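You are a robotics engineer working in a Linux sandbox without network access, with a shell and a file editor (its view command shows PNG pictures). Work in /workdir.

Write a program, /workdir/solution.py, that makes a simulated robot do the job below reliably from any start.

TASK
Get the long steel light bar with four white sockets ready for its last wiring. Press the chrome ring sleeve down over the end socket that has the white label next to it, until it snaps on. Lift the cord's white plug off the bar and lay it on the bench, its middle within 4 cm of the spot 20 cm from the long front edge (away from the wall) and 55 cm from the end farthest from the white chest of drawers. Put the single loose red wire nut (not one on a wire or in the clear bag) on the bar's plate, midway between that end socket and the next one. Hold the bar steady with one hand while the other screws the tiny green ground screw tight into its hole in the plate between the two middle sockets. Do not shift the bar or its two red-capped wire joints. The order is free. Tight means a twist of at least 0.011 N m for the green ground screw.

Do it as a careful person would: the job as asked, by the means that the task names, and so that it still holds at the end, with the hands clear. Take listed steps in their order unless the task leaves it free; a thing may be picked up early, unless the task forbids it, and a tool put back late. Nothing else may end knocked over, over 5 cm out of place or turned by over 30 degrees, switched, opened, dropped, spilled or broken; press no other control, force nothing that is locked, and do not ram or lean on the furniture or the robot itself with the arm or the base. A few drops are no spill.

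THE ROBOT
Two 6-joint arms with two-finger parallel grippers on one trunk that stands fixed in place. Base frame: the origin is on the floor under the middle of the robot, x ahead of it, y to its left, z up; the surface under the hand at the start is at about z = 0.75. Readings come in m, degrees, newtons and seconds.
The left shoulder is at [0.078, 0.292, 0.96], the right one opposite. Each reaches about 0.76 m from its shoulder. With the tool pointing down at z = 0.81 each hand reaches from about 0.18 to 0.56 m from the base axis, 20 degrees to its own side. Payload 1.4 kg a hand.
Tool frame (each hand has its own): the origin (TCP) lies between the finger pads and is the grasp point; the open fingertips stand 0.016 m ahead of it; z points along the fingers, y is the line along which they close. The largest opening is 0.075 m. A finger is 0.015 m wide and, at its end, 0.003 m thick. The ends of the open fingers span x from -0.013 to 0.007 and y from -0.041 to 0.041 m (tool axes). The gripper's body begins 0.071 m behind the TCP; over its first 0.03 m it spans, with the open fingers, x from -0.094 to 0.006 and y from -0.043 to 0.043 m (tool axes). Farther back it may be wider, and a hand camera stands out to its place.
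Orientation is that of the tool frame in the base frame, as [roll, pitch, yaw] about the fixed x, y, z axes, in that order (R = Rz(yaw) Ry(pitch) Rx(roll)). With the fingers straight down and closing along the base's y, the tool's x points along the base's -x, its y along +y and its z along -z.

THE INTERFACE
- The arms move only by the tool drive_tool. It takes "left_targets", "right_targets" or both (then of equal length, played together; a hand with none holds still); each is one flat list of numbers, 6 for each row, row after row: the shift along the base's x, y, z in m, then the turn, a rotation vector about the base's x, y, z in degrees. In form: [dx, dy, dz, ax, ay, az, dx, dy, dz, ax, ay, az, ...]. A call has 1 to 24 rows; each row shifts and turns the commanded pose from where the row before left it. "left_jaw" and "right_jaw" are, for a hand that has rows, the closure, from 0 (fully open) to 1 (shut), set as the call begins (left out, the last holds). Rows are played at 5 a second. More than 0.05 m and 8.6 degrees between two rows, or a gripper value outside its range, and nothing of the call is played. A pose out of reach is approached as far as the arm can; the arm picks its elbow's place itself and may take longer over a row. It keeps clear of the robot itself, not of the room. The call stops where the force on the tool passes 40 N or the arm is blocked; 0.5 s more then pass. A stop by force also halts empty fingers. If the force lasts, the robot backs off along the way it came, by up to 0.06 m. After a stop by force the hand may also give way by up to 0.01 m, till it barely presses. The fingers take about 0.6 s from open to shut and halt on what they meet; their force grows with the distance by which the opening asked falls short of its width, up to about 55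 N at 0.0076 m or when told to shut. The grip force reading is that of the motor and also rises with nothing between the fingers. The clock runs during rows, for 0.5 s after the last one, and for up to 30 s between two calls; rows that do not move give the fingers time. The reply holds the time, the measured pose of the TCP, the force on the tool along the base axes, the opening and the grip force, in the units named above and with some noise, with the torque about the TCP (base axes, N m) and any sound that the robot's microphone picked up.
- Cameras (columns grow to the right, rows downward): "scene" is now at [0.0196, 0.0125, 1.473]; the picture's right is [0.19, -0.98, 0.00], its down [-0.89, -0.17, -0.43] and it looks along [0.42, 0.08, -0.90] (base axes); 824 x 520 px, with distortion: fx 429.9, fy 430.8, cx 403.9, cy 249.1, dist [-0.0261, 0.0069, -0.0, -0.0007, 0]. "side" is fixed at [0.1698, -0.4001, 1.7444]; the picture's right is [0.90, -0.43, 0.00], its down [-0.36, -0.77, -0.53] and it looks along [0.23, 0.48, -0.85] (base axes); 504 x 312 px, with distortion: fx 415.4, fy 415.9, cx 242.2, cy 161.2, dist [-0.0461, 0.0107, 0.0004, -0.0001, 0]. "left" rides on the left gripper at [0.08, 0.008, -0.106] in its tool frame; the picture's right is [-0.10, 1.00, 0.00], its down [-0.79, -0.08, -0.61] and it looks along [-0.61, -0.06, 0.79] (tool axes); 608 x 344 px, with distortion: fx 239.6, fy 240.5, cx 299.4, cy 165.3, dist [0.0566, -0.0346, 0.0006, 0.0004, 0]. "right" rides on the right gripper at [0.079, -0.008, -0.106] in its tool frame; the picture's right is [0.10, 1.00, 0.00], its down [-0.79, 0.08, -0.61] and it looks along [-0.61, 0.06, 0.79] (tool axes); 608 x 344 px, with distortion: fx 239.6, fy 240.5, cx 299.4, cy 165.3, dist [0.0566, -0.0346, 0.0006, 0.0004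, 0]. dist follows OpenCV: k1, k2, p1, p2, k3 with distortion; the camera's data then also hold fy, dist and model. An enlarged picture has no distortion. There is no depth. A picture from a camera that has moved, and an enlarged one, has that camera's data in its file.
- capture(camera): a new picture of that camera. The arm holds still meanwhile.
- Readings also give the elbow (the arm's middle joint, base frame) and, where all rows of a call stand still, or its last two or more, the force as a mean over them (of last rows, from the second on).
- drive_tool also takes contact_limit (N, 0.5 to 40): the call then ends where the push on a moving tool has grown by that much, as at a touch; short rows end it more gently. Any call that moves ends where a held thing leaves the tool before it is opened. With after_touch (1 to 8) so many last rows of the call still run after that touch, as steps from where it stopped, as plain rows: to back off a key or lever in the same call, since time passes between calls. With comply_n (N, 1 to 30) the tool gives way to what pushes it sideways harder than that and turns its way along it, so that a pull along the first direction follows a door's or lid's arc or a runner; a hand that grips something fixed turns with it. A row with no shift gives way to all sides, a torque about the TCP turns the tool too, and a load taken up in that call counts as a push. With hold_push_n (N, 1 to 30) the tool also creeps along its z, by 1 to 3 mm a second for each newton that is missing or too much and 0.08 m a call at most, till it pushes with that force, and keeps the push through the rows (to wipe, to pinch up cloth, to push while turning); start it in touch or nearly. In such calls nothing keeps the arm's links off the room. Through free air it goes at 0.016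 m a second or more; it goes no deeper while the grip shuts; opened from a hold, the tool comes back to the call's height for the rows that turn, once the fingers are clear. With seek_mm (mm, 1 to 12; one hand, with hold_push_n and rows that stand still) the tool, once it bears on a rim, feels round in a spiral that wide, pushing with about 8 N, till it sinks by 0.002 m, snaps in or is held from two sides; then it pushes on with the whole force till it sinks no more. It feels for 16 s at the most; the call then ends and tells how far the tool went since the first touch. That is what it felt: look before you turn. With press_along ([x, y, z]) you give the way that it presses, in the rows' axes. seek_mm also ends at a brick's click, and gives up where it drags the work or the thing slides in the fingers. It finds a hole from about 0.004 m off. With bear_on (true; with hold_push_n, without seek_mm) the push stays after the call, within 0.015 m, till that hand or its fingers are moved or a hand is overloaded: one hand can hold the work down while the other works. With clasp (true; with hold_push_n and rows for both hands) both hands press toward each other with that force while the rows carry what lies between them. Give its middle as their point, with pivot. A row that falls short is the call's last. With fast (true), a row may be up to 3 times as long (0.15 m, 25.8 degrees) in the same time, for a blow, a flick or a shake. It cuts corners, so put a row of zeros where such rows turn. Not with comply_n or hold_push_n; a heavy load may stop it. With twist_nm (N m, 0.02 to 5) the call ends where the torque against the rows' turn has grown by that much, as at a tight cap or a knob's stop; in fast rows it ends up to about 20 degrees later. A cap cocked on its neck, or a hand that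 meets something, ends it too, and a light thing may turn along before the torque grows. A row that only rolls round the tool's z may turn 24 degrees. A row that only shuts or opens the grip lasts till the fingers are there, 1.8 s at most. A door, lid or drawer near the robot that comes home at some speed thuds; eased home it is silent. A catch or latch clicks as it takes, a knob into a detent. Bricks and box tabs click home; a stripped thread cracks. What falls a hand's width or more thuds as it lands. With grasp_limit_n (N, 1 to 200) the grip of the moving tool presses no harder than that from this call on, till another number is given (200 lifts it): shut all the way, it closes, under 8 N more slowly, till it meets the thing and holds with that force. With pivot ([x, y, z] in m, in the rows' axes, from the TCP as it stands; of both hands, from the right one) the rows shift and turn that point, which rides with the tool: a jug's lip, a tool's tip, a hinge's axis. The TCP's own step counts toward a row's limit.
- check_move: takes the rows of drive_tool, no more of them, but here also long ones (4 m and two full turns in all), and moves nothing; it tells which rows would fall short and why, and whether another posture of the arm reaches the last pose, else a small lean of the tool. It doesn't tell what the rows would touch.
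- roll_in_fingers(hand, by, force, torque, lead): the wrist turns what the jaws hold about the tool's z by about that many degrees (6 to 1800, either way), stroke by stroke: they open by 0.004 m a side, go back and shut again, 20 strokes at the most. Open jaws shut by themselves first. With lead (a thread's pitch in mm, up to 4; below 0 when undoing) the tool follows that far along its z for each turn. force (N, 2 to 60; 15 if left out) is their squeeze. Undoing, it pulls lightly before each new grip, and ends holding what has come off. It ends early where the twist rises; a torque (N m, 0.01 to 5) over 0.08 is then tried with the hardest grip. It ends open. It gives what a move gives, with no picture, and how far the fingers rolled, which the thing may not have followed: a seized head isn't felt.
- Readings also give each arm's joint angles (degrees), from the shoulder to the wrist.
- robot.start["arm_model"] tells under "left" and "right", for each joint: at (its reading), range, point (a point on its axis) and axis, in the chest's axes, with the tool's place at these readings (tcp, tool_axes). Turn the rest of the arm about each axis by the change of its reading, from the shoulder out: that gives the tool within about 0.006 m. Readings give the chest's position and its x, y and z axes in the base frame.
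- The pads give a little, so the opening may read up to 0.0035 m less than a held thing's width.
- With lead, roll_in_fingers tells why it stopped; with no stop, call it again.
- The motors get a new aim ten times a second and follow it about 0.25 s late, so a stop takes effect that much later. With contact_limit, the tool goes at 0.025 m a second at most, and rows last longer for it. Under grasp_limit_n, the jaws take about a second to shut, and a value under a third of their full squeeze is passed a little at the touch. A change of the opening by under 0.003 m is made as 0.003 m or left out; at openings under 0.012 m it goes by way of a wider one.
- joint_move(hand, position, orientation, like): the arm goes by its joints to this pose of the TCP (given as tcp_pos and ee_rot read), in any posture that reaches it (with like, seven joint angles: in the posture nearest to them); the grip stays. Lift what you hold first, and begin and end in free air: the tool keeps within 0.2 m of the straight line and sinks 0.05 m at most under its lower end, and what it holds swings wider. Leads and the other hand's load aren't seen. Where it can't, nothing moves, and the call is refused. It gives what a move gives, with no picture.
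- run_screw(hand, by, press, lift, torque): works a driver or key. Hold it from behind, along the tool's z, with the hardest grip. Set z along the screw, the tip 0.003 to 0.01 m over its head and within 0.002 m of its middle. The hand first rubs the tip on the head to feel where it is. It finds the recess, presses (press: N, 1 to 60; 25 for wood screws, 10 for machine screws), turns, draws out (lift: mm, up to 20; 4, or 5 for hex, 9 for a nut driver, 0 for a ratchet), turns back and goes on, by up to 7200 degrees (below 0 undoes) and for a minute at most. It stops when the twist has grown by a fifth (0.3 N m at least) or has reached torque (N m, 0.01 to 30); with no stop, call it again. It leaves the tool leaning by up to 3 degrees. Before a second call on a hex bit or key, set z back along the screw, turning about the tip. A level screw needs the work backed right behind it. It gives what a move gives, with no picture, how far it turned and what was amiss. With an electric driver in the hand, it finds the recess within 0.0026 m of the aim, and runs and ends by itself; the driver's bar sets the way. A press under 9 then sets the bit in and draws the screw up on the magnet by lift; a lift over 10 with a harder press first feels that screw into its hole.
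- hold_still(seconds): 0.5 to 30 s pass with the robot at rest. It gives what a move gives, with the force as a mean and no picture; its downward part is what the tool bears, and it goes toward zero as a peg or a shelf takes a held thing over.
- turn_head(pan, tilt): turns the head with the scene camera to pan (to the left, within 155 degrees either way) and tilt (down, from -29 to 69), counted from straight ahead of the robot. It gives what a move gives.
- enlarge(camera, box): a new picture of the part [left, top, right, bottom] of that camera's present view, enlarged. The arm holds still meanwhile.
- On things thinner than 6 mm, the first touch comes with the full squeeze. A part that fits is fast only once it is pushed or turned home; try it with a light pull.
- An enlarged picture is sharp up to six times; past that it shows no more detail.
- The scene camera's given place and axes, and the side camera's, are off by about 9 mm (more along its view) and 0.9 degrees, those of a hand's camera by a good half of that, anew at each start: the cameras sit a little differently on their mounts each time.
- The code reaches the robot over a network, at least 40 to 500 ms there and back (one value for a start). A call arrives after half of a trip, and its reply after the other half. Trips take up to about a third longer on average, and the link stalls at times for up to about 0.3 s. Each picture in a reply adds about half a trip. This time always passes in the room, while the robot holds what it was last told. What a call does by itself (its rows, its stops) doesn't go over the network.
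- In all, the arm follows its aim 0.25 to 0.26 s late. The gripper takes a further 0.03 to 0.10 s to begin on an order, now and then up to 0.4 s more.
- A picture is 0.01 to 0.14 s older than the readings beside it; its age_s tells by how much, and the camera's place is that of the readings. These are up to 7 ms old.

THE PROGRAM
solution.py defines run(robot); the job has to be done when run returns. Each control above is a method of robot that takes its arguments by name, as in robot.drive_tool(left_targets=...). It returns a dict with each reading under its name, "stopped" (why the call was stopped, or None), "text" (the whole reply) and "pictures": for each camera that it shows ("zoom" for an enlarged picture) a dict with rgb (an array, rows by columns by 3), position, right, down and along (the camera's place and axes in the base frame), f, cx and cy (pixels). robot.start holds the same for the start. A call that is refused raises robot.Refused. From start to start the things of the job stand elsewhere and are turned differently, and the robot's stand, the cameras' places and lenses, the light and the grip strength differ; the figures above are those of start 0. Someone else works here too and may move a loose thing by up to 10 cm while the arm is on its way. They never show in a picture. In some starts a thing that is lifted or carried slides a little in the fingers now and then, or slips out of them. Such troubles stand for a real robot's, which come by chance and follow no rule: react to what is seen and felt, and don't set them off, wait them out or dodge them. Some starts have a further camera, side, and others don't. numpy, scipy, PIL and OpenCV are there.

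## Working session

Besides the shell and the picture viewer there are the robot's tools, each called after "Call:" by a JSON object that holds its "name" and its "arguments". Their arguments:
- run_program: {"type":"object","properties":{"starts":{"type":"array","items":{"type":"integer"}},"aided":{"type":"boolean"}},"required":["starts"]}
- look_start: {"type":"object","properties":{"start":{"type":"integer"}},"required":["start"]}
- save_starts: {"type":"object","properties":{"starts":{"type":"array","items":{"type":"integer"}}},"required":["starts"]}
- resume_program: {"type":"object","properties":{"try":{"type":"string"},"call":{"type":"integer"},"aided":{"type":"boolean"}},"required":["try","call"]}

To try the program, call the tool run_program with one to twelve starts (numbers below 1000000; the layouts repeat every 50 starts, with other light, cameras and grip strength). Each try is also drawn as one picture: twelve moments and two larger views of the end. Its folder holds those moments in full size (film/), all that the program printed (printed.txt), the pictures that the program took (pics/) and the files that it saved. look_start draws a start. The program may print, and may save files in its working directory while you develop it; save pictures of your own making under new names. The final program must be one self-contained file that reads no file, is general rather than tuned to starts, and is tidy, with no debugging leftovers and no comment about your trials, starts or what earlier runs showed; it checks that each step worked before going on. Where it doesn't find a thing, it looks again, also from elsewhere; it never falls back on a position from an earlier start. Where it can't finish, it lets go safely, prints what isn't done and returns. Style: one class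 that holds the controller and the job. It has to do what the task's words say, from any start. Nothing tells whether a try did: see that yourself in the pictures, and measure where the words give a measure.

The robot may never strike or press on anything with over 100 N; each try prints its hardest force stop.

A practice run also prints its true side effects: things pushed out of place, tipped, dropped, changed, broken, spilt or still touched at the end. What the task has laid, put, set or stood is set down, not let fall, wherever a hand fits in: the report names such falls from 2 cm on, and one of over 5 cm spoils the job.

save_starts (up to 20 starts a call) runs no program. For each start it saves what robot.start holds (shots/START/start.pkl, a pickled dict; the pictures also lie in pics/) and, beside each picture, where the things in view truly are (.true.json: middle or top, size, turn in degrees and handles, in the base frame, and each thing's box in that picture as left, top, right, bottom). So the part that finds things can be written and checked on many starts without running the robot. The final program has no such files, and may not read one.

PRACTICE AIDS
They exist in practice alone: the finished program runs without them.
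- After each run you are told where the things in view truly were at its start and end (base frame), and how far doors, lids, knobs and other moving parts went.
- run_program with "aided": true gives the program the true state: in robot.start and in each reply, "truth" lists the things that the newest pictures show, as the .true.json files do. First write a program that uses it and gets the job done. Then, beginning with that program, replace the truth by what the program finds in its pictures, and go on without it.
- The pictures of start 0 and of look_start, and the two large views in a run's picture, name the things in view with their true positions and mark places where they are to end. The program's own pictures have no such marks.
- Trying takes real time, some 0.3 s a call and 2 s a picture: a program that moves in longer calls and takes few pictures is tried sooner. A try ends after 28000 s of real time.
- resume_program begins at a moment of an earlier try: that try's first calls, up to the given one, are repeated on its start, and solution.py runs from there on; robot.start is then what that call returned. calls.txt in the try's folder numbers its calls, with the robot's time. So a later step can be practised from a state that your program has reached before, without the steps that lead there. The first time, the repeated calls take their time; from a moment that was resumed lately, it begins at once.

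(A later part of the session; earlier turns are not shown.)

```bash
cd /workdir; sed -n 480,940p job.py
```

```text
    yellow = tint(view, "yellow")
    grid = level_grid(near, (reach + 0.03,) * 2, MM, BENCH + PLUG_MIDDLE + 1.5 * MM)
    flat = flattened(view, np.clip(yellow, -0.02, 0.15), grid).astype(np.float32)
    offsets, yaws, scores = np.dstack(np.meshgrid(*[np.arange(-26.0, 27)] * 2)), np.arange(0, 360, 10), []
    for yaw in yaws:
        x, y = np.moveaxis(offsets @ about_z(yaw)[:2, :2], 2, 0)
        strips = [np.exp(-((y - at) / 1.5) ** 2) * (abs(x - 18) < 7) for at in (-6.35, 6.35, 0)]
        one, other, gap, body = (cv2.filter2D(flat, -1, strip / strip.sum())
                                 for strip in strips + [(abs(x + 2) < 8) & (abs(y) < 9)])
        scores.append(np.minimum(one, other) - 0.5 * gap - 0.5 * abs(body))
    scores = np.array(scores)
    poses = []
    for top in peaks(scores.max(0), 3, 8):
        yaw, middle = yaws[scores[(slice(None), *top)].argmax()], grid[top] - 1.5 * MM * UP
        poses += [rigid(middle, about_z(yaw)), rigid(middle + 35 * MM * level(yaw), about_z(yaw + 180))]
    view.tint = 10 * yellow
    best = best_fit(view, plug_outline, poses, np.diag([3, 3, 1, 40, 40, 130]) * MM, random, 3000, 1.5)
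    del view.tint
    return best.pose if scores.max() > 0.015 and best.matched > 45 and best.share > 0.4 else None


def find_cord(view, bar, along):
    """The point where the white cord passes this place along the bar, in front of the sockets, or None."""
    x, y = np.meshgrid(np.arange(-12, 13) * MM, np.arange(-55, -8, 0.5) * MM)
    bright, best = np.log(view.rgb.astype(np.float32).mean(2) + 4), (0.08, None)
    for slope in np.arange(-0.4, 0.41, 0.05):
        pixels = project(view, put(bar, np.dstack([along + x, y + slope * x, np.full_like(x, 4.5 * MM)])))
        across = np.median(sample(bright, pixels), axis=1)
        ridge = np.minimum(across[7:-15], across[15:-7]) - np.maximum(across[:-22], across[22:])
        ridge = np.convolve(ridge, np.ones(3) / 3, "same") * visible(view, pixels)[11:-11].all(1)
        if ridge.max() > best[0]:
            best = ridge.max(), put(bar, [along, y[11 + ridge.argmax(), 0], PLATE])
    return best[1]


def strongest_line(score, grid, headings):
    """The level line along which a map's score adds up highest: its normal, its offset and that sum."""
    lines = []
    for normal in map(level, headings):
        offsets = (grid @ normal).ravel()
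        sums = np.convolve(np.bincount(((offsets - offsets.min()) / (3 * MM)).astype(int), score.ravel()), [1, 2, 1], "same")
        lines.append((normal, offsets.min() + (sums.argmax() + 0.5) * 3 * MM, sums.max() / 4))
    return max(lines, key=lambda line: line[2])


def find_spot(views):
    """The plug's spot, from the white band along the bench's front and from its left end, or None."""
    def brighter(grid, *shifts):
        """By how much the views show each grid point brighter than all its neighbours at these shifts."""
        total = 0
        for view in views:
            grey = view.rgb.astype(np.float32).mean(2) + 4
            here, *beside = (flattened(view, grey, grid + shift) for shift in (0, *shifts))
            lead = np.log(np.maximum(here, 1) / np.maximum(np.max(beside, 0), 1))
            total = total + np.clip(lead - 0.1, 0, 0.4) * np.all(beside, 0)
        return total

    grid, ahead, left = level_grid((0.15, 0), (0.15, 1.2), 3 * MM, BENCH), level(0), level(90)
    inward, front, band = strongest_line(brighter(grid, 16 * MM * ahead, -16 * MM * ahead), grid, np.arange(-8, 8, 0.2))
    grid = level_grid((front + 0.5, 0.75), (0.22, 0.25), 3 * MM, BENCH)
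    leftward, end, step = strongest_line(brighter(grid - 4 * MM * left, 8 * MM * left), grid, [heading(inward) + 90])
    if band < 20 or step < 12:
        return None
    return (front - 6 * MM + SPOT_FROM_FRONT) * inward + (end - SPOT_FROM_LEFT_END) * leftward + BENCH * UP


def find_nuts(view):
    """The poses of the red things that have a wire nut's size and shape, upright or lying, the likeliest first."""
    red, found = tint(view, "red"), []
    for patch in blobs(red > 0.2):
        left, top = np.maximum(patch.min(0).astype(int) - 20, 0)
        mask = np.zeros((np.ptp(patch, axis=0).astype(int) + 41)[::-1], np.uint8)
        cv2.fillConvexPoly(mask, cv2.convexHull((patch - [left, top]).astype(np.int32)), 1)
        aim = np.argwhere(mask).mean(0)[::-1] + [left, top]
        lying = [about_z(yaw) @ spin([0, np.radians(95), 0]) for yaw in range(0, 360, 15)]
        options = []
        for turn, z in [(np.eye(3), NUT_HEIGHT / 2)] + [(turn, NUT_RADIUS - MM) for turn in lying]:
            pose = rigid(on_level(view, aim, BENCH + z), turn)
            moments = cv2.moments(nut_hull(pose, view))
            shift = aim - np.array([moments["m10"], moments["m01"]]) / max(moments["m00"], 1e-6)
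            pose = rigid(on_level(view, aim + shift, BENCH + z), turn)
            model = cv2.fillConvexPoly(0 * mask, (16 * (nut_hull(pose, view) - [left, top])).astype(np.int32), 1, 8, 4)
            options.append(Record(pose=pose, upright=z > NUT_RADIUS, share=(model & mask).sum() / (model | mask).sum()))
        found.append(max(options, key=lambda option: option.share + 0.04 * option.upright))
    return sorted((nut for nut in found if nut.share > 0.5), key=lambda nut: -nut.share)


def find_screw(view, near, reach, _):
    """The rough pose of the top of the green screw, from the greenest speck of its size, or None."""
    green, best = tint(view, "green"), (0, None)
    blue = view.rgb[..., 2] > 1.15 * view.rgb[..., 1]
    for patch in blobs((green > 0.08) & ~blue):
        place = on_level(view, patch.mean(0), BENCH + 4.5 * MM)
        across = np.sqrt(len(patch)) * size(place - view.pose[:3, 3]) / view.f
        strength = sample(green, patch[None]).max()
        if 3 * MM < across < 13 * MM and size((place - near)[:2]) < reach and strength > best[0]:
            best = strength, rigid(place + 1.5 * MM * UP)
    return best[1]


def fit_screw(view, guess, depth, lean, random):
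    """The pose of the top of the screw, leaning like the guess and about as far off, from a close picture, or None."""
    green = tint(view, "green")
    marks = np.argwhere((green > max(0.03, 0.3 * np.percentile(green, 99.5))) & ~view.hidden)[:, ::-1]
    if len(marks) < 30:
        return None
    view.tint = 30 * green
    ray = rays(view, np.median(marks, 0))
    ray /= size(ray)
    top = view.pose[:3, 3] + ray * size(guess[:3, 3] - view.pose[:3, 3]) + 0.5 * MM * guess[:3, 2]
    spread = np.diag([0.8 * MM, 0.8 * MM, 0.8 * MM, lean, lean, 0.2])
    spread[:3, :3] += depth * np.outer(ray, ray)
    poses = [rigid(top, guess[:3, :3] @ about_z(yaw)) for yaw in (0, 20, 40)]
    best = best_fit(view, screw_outline, poses, spread, random, 4000, 1.3)
    return best.pose if best.share > 0.5 and best.matched > 25 else None


def pad_corner(view, guess, inward):
    """The pixel of a dark fingertip's inner corner in front of a plain, bright ground, or None."""
    grey = cv2.resize(view.rgb.astype(np.float32).mean(2), None, fx=3, fy=3, interpolation=cv2.INTER_CUBIC)
    column, row = np.meshgrid(np.arange(grey.shape[1]), np.arange(grey.shape[0]))
    window = (np.abs(column - 3 * guess[0]) < 0.33 * view.f) & (np.abs(row - 3 * guess[1]) < 0.33 * view.f)
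    dark, bright = np.percentile(grey[window], [1, 60])
    _, labels = cv2.connectedComponents(((grey < (dark + bright) / 2) & window).astype(np.uint8))
    foot = labels[row[window].max()]
    if bright < dark + 40 or not foot.any():
        return None
    finger = labels == np.bincount(foot[foot > 0]).argmax()
    corner = np.argmax(np.where(finger, 0.8 * inward * column - row, -np.inf))
    x, y = column.flat[corner], row.flat[corner]
    ground = (np.hypot(column - x, row - y) < 0.09 * view.f) & (row < y - 0.02 * view.f)
    if not ground.any() or grey[ground].min() < dark + 0.7 * (bright - dark):
        return None
    return (np.array([x, y]) + 0.5) / 3 - 0.5


def gripper_hulls(width):
    """Corner points of the two fingers and of the gripper's body."""
    finger = np.array([(6, 0, 16), (-8, 0, 16), (6, 4, 16), (-8, 4, 16), (-39, 0, -21), (-59, 0, -47),
                       (6, 9, -15), (6, 18, -32), (6, 24, -64), (6, 0, -64), (-59, 24, -64)]) * MM
    body = np.array([(x, y, z) for x in (-94, 6) for y in (-43, 43) for z in (-68, -80)]) * MM
    return [(finger + [0, width / 2, 0]) * [1, side, 1] for side in (-1, 1)] + [body]


class Job:
    def __init__(self, robot):
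        self.robot = robot
        self.now = dict(robot.start)
        self.random = np.random.default_rng(0)
        self.left, self.right = self.model_arm("left"), self.model_arm("right")
        self.bar = self.overview = self.head = self.gaze = self.spot = None
        self.other_nuts = []
        self.name_things()

    def name_things(self):
        """The loose things, each with the hand that takes it, its finder and its last known pose."""
        self.plug = Record(name="plug", arm=self.left, find=find_plug, zoom=2, pose=None)
        self.screw = Record(name="ground screw", arm=self.left, find=find_screw, zoom=2.5, pose=None)
        self.sleeve = Record(name="sleeve", arm=self.right, find=find_sleeve, zoom=2, pose=None)
        self.nut = Record(name="wire nut", arm=self.right, find=self.find_nut, zoom=2, pose=None)

    # ------------------------------------------------------------ the arms

    def model_arm(self, name):
        """An arm's kinematics and camera mount. Its errors are six joint offsets and a shift."""
        model = self.now["arm_model"][name]
        chest = rigid(self.now["chest position"], np.transpose(self.now["chest axes"]))
        axes = np.array(model["axis"])[JOINTS] @ chest[:3, :3].T
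        home = chest @ rigid(model["tcp"], np.transpose(model["tool_axes"]))
        home[:3, :3] = Rotation.from_matrix(home[:3, :3]).as_matrix()
        whole = make_view(self.now["pictures"][name])
        lens = np.linalg.inv(home) @ whole.pose
        zero = np.radians(model["at"])[JOINTS]
        return Record(name=name, points=put(chest, model["point"])[JOINTS], zero=zero, home=home,
                      axes=axes / np.linalg.norm(axes, axis=1, keepdims=True),
                      limits=np.radians(model["range"])[JOINTS], lens=lens, mount=lens, reading=home,
                      errors=np.zeros(9), seen_at=zero, whole=whole, holds=0.0, calibrated=False,
                      doubt=np.diag(np.r_[np.radians([1.2, 0.8, 0.8, 0.8, 0.8, 3.5]), [0.012, 0.012, 0.008]] ** 2))

    def call(self, control, **arguments):
        reply = getattr(self.robot, control)(**arguments)
        self.now.update(reply)
        for arm in (self.left, self.right):
            if arm.name + "_tcp_pos" in reply:
                turn = Rotation.from_euler("xyz", reply[arm.name + "_ee_rot"], degrees=True).as_matrix()
                arm.reading = rigid(reply[arm.name + "_tcp_pos"], turn)
        return reply

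    def read(self, arm, what):
        return np.array(self.now[f"{arm.name}_{what}"])

    def angles(self, arm):
        """The joint angles as they truly stand."""
        return inverse(arm, arm.reading, np.radians(self.read(arm, "joint angles"))[JOINTS])[0] + arm.errors[:6]

    def pose(self, arm):
        """The tool's true pose."""
        return rigid(arm.errors[6:]) @ forward(arm, self.angles(arm))[0]

    def tip(self, arm):
        return tip_of(self.pose(arm))

    def solve(self, arm, goal):
        """The true joint angles for a true pose, and by how much they miss it."""
        goal = rigid(-arm.errors[6:]) @ goal
        bearing = heading(goal[:3, 3] - arm.points[0])
        roll, sense = np.clip(wrap(heading(-goal[:3, 0]) - bearing), -110, 110), arm.axes[0, 2]
        return inverse(arm, goal, np.radians([sense * bearing, 45, 90, 45, 90, -sense * roll]))

    def reachable(self, arm, goal):
        """Whether the pose is in reach with the elbow well bent; a straight arm reads its friction as a large force."""
        angles, miss = self.solve(arm, goal)
        read = angles - arm.errors[:6]
        room = np.degrees(np.minimum(read - arm.limits[:, 0], arm.limits[:, 1] - read))
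        return miss < 1e-4 and room.min() > 2 and room[2] > 33

    def as_read(self, arm, goal):
        """What the readings say when the tool truly stands at the goal."""
        angles, _ = self.solve(arm, goal)
        return (forward(arm, angles - arm.errors[:6])[0] @ np.linalg.inv(forward(arm, angles)[0])
                @ rigid(-arm.errors[6:]) @ goal)

    def in_reach(self, arm, pose, height=0.0, least=0):
        """The pose raised by a height and leant about its fingertips, away from the shoulder, till it is in reach."""
        pose = rigid(height * UP) @ pose
        axis = np.cross(level(self.bearing(arm, tip_of(pose))), UP)
        for lean in np.radians(np.arange(least, 45)):
            goal = motion(np.r_[0, 0, 0, lean * axis], tip_of(pose)) @ pose
            if self.reachable(arm, goal):
                return goal
        raise Failed(f"the {arm.name} hand can't reach {np.round(tip_of(pose), 2)}")

    def least_lean(self, arm, places):
        """The least lean toward the camera's side with which all these fingertip places and yaws are in reach."""
        for lean in range(40):
            if all(self.reachable(arm, tool_at(tip, yaw, lean)) for tip, yaw in places):
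                return lean + 1
        raise Failed(f"the {arm.name} hand can't reach {np.round(places[0][0], 2)}")

    def bearing(self, arm, point):
        return heading(point - arm.points[0])

    def play(self, arm, rows, width=None, **options):
        """Plays rows of shifts and turns (m and radians), up to the first stop."""
        rows = np.reshape(rows, (-1, 6)) * [1, 1, 1, *[np.degrees(1)] * 3]
        if width is not None:
            options[arm.name + "_jaw"] = float(np.clip(1 - width / OPEN, 0, 1))
        for first in range(0, len(rows), 24):
            reply = self.call("drive_tool", **{arm.name + "_targets": rows[first:first + 24].ravel().tolist()}, **options)
            if reply["stopped"]:
                break
        if arm.holds and reply["stopped"]:
            self.call("hold_still", seconds=1)
        if self.read(arm, "width") < 0.55 * arm.holds:
            arm.holds = 0.0
            raise Slipped(f"the {arm.name} hand has lost its hold")
        return reply

    def move(self, arm, *goals, step=0.025, rest=1, **options):
        """Moves in straight lines through true poses."""
        rows, last = [], arm.reading
        for goal in goals:
            aim = self.as_read(arm, goal)
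            way = difference(aim, last)
            count = int(np.ceil(max(size(way[:3]) / step, size(way[3:]) / min(0.12, 6 * step), 1)))
            rows, last = rows + [way / count] * count, aim
        return self.play(arm, rows + [STILL] * rest, **options)

    def settle(self, arm, goal, aside=1.0 * MM, height=1.0 * MM, tries=14):
        """Creeps up on a pose against the joints' friction; tells whether the fingertips got there."""
        for left in range(tries, -1, -1):
            miss, turn = tip_of(goal) - self.tip(arm), difference(goal, self.pose(arm))[3:]
            turn = turn * (size(turn) > np.radians(1.5))
            if size(miss[:2]) < aside and abs(miss[2]) < height and not turn.any():
                return True
            count = int(np.clip(size(miss) / (2 * MM), 3, 10))
            if left and self.play(arm, [0.6 * np.r_[miss, turn] / count] * count + [STILL])["stopped"]:
                raise Failed(f"the {arm.name} hand is held up")
        return False

    def swing(self, arm, goal, **options):
        """Goes through free air by the joints, so that every pose on the way is in reach."""
        start, end = self.angles(arm), self.solve(arm, goal)[0]
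        count = int(np.abs(end - start).max() / np.radians(4)) + 1
        poses = [forward(arm, start + (end - start) * k / count - arm.errors[:6])[0] for k in range(count + 1)]
        rows = []
        for before, after in zip(poses, poses[1:]):
            way = difference(after, before)
            parts = int(max(size(way[:3]) / 0.04, size(way[3:]) / 0.14)) + 1
            rows += [way / parts] * parts
        return self.play(arm, rows + [STILL], **options)

    def overhead(self, arm, pose):
        """A pose near this one that clears all on the bench and keeps the wrist away from the lamp at its back."""
        tip = tip_of(pose)
        if self.bar is not None:
            tip = tip - max(0, self.on_bar(tip)[1] + 0.01) * level(self.bearing(arm, tip))
        least = np.clip(150 * (size((tip - arm.points[0])[:2]) - 0.36), 0, 22)
        return self.in_reach(arm, tool_at(tip, yaw_of(pose)), max(0, CLEAR - tip[2]), least)

    def rise(self, arm, by):
        """Steers the fingertips straight up, out of touch."""
        start = self.tip(arm)
        for _ in range(16):
            way = self.tip(arm) - start
            if way[2] > by:
                return
            self.play(arm, [np.r_[np.clip(-0.5 * way[:2], -2 * MM, 2 * MM), 4 * MM, 0, 0, 0] / 4] * 4 + [STILL])
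        raise Failed(f"the {arm.name} hand doesn't come free")

    def withdraw(self, arm, height=0.062):
        """Takes the fingertips up to about this height over the bench, drawing the wrist back on the way."""
        if self.tip(arm)[2] < BENCH + min(0.035, height - 0.012):
            self.rise(arm, 5 * MM)
        start = self.pose(arm)
        rise = BENCH + height - tip_of(start)[2]
        for _ in range(3):
            if self.tip(arm)[2] < BENCH + height - 0.008:
                self.move(arm, self.in_reach(arm, start, rise, 120 * rise), step=0.008)

    def travel(self, arm, goal, width=None):
        """Takes an empty hand up, across and down to the goal."""
        if size((tip_of(goal) - self.tip(arm))[:2]) > 0.02 or abs(wrap(yaw_of(goal) - yaw_of(self.pose(arm)))) > 15:
            self.withdraw(arm)
            if self.tip(arm)[2] < CLEAR - 0.015:
                self.swing(arm, self.overhead(arm, self.pose(arm)))
            if tip_of(goal)[2] < CLEAR - 0.015:
                self.swing(arm, self.overhead(arm, goal), width=width)
        self.swing(arm, goal, width=width)

    def park(self, arm, aside=0.44):
        """Takes a hand up and to its own side, out of the head's view of the work."""
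        tip = np.array([0.3, aside * np.sign(arm.points[0, 1]), BENCH + 0.2])
        if size(tip - self.tip(arm)) > 0.04:
            self.travel(arm, self.in_reach(arm, tool_at(tip, self.bearing(arm, tip))))

    def lower(self, arm, point, target, pace, tolerance):
        """Steers a point that rides with the tool slowly down to the target or to a touch; gives its height then."""
        miss = put(self.pose(arm), point) - target
        slack, first, free = 15 * MM, miss[2], max(0, self.read(arm, "ft_force")[2])
        for _ in range(60):
            if miss[2] < 0 or slack < 0 or self.read(arm, "ft_force")[2] > free + 6:
                break
            down = pace * (size(miss[:2]) < tolerance + 0.3 * miss[2])
            self.play(arm, [np.r_[np.clip(-0.5 * miss[:2], -pace, pace), -down, 0, 0, 0] / 4] * 4 + [STILL])
            before, miss = miss, put(self.pose(arm), point) - target
            slack += before[2] - miss[2] - down
            if miss[2] < first - 2 * MM:
                slack, first = 8 * MM, miss[2]
        return miss[2]

    def grip(self, arm, force, narrowest, widest):
        """Shuts the fingers on something of about the expected width."""
        self.play(arm, [STILL] * 7, 0, grasp_limit_n=force)
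        width = float(self.read(arm, "width"))
        if not narrowest < width < widest:
            raise Slipped(f"the {arm.name} hand's grip has missed")
        arm.holds = width

    def release(self, arm, width):
        arm.holds = 0.0
        self.play(arm, [STILL] * 4, min(width, OPEN))

    def let_go(self, arm):
        """Sets down whatever the hand holds, opens it a little and draws it back."""
        try:
            if arm.holds and self.tip(arm)[2] > BENCH + 0.015:
                depth = self.tip(arm)[2] - BENCH - 3 * MM
                self.move(arm, rigid(-depth * UP) @ self.pose(arm), step=0.004, contact_limit=5)
        except Slipped:
            pass
        self.release(arm, float(self.read(arm, "width")) + 0.014)
        self.withdraw(arm)

    # ------------------------------------------------------------ the cameras

    def look(self, arm, at=None, zoom=1.0):
        """A picture from a hand, enlarged round a point if one is given."""
        if at is None:
            view = make_view(self.robot.capture(camera=arm.name)["pictures"][arm.name])
        else:
            whole = arm.whole
            whole.pose = self.pose(arm) @ arm.mount
            view = self.enlarged(arm.name, whole, at, zoom)
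        arm.reading = view.pose @ np.linalg.inv(arm.lens)
        view.pose = self.pose(arm) @ arm.mount
        hidden = np.zeros(view.hidden.shape, np.uint8)
        for hull in gripper_hulls(float(self.read(arm, "width"))):
            corners = cv2.convexHull(project(view, put(self.pose(arm), hull)).astype(np.int32))
            cv2.fillConvexPoly(hidden, corners, 1)
        view.hidden = cv2.dilate(hidden, np.ones((5, 5))) > 0
        return view

    def enlarged(self, camera, whole, at, zoom):
        frame = np.array(whole.rgb.shape[1::-1])
        corner = np.clip(project(whole, at) - frame / zoom / 2, 0, frame - frame / zoom)
        box = np.r_[corner, corner + frame / zoom].round().astype(int).tolist()
        return make_view(self.robot.enlarge(camera=camera, box=box)["pictures"]["zoom"])

    def plain_ground_poses(self, arm):
        """Poses over the bar from which the fingertips show against bright bench, the best first."""
        grey = self.overview.rgb.astype(np.float32).mean(2)
        patch = np.array([(x, y) for x in np.arange(-14, 15, 2) for y in np.arange(-14, 15, 2)])
        eye, poses = Record(**vars(arm.whole)), []
        for x in np.arange(-0.2, 0.21, 0.025):
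            tip = put(self.bar, [x, 0, 0.11])
            bearing = self.bearing(arm, tip)
            for lean in (15, 25):
                for yaw in (bearing, bearing / 2, 0):
                    pose = tool_at(tip - 0.02 * level(bearing), yaw, lean, bearing)
                    eye.pose = pose @ arm.mount
                    ground = on_level(eye, project(eye, put(pose, PAD_CORNERS))[:, None] + patch, BENCH)
                    shade = sample(grey, project(self.overview, ground))
                    if self.reachable(arm, pose):
                        poses.append((shade.min() / (shade.mean() + 20) - 0.002 * abs(bearing), pose))
        return [pose for _, pose in sorted(poses, key=lambda entry: -entry[0])]

    def calibrate(self, arm):
        """Finds where the camera truly sits from the open fingers' corners, and then where the hand is."""
        sights, tried = [None, None], []
        for pose in self.plain_ground_poses(arm):
            if any(size(difference(pose, other)[:3]) < 0.03 for other in tried) or len(tried) == 6:
                continue
            tried.append(pose)
            self.travel(arm, pose, OPEN)
            view = self.look(arm, put(self.pose(arm), PAD_CORNERS.mean(0)), 2.6)
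            view.pose = arm.lens
            for k, guess in enumerate(project(view, PAD_CORNERS)):
                pixel = pad_corner(view, guess, 1 - 2 * k)
                if pixel is not None:
                    sights[k] = rays(view, pixel) / size(rays(view, pixel))
            if any(sight is None for sight in sights):
                continue
            normal = np.cross(*sights) / size(np.cross(*sights))
            turn = spin(np.cross(normal, normal * [1, 0, 1]))
            across = [np.eye(3) - np.outer(turn @ sight, turn @ sight) for sight in sights]
            place = np.linalg.solve(sum(across), sum(a @ corner for a, corner in zip(across, PAD_CORNERS)))
            if abs(normal[1]) < 0.04 and size(place - arm.lens[:3, 3]) < 0.035:
                arm.mount = rigid(place, turn @ arm.lens[:3, :3])
                arm.calibrated = self.locate(arm).located
                if arm.calibrated:
                    return
        raise Failed(f"the {arm.name} hand's camera can't be calibrated")

    def locate(self, arm, view=None):
        """Learns the arm's errors from how the bar lies in the hand's picture; gives the picture."""
        view = view or self.look(arm)
        angles, pose = self.angles(arm), self.pose(arm)
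        travel = np.abs(angles - arm.errors[:6] - arm.seen_at)
        drift = np.r_[np.radians(0.1) + 0.012 * travel, np.full(3, 0.3 * MM + 0.002 * travel[:4].max())]
        doubt = arm.doubt + np.diag(drift ** 2)
        jacobian = np.c_[forward(arm, angles)[1], np.eye(6, 3)]
        spread = np.linalg.cholesky(jacobian @ doubt @ jacobian.T)
        outline = bar_outline(self.bar, view)
        for wider, count in ((1, 40000 if size(spread[:3]) > 0.012 else 6000), (2, 60000)):
            result = fit(view, outline, pose[:3, 3], wider * spread, self.random, count)
            if result.matched >= 50 and result.share > 0.42:
                break
        else:
            view.located = False
            return view
```

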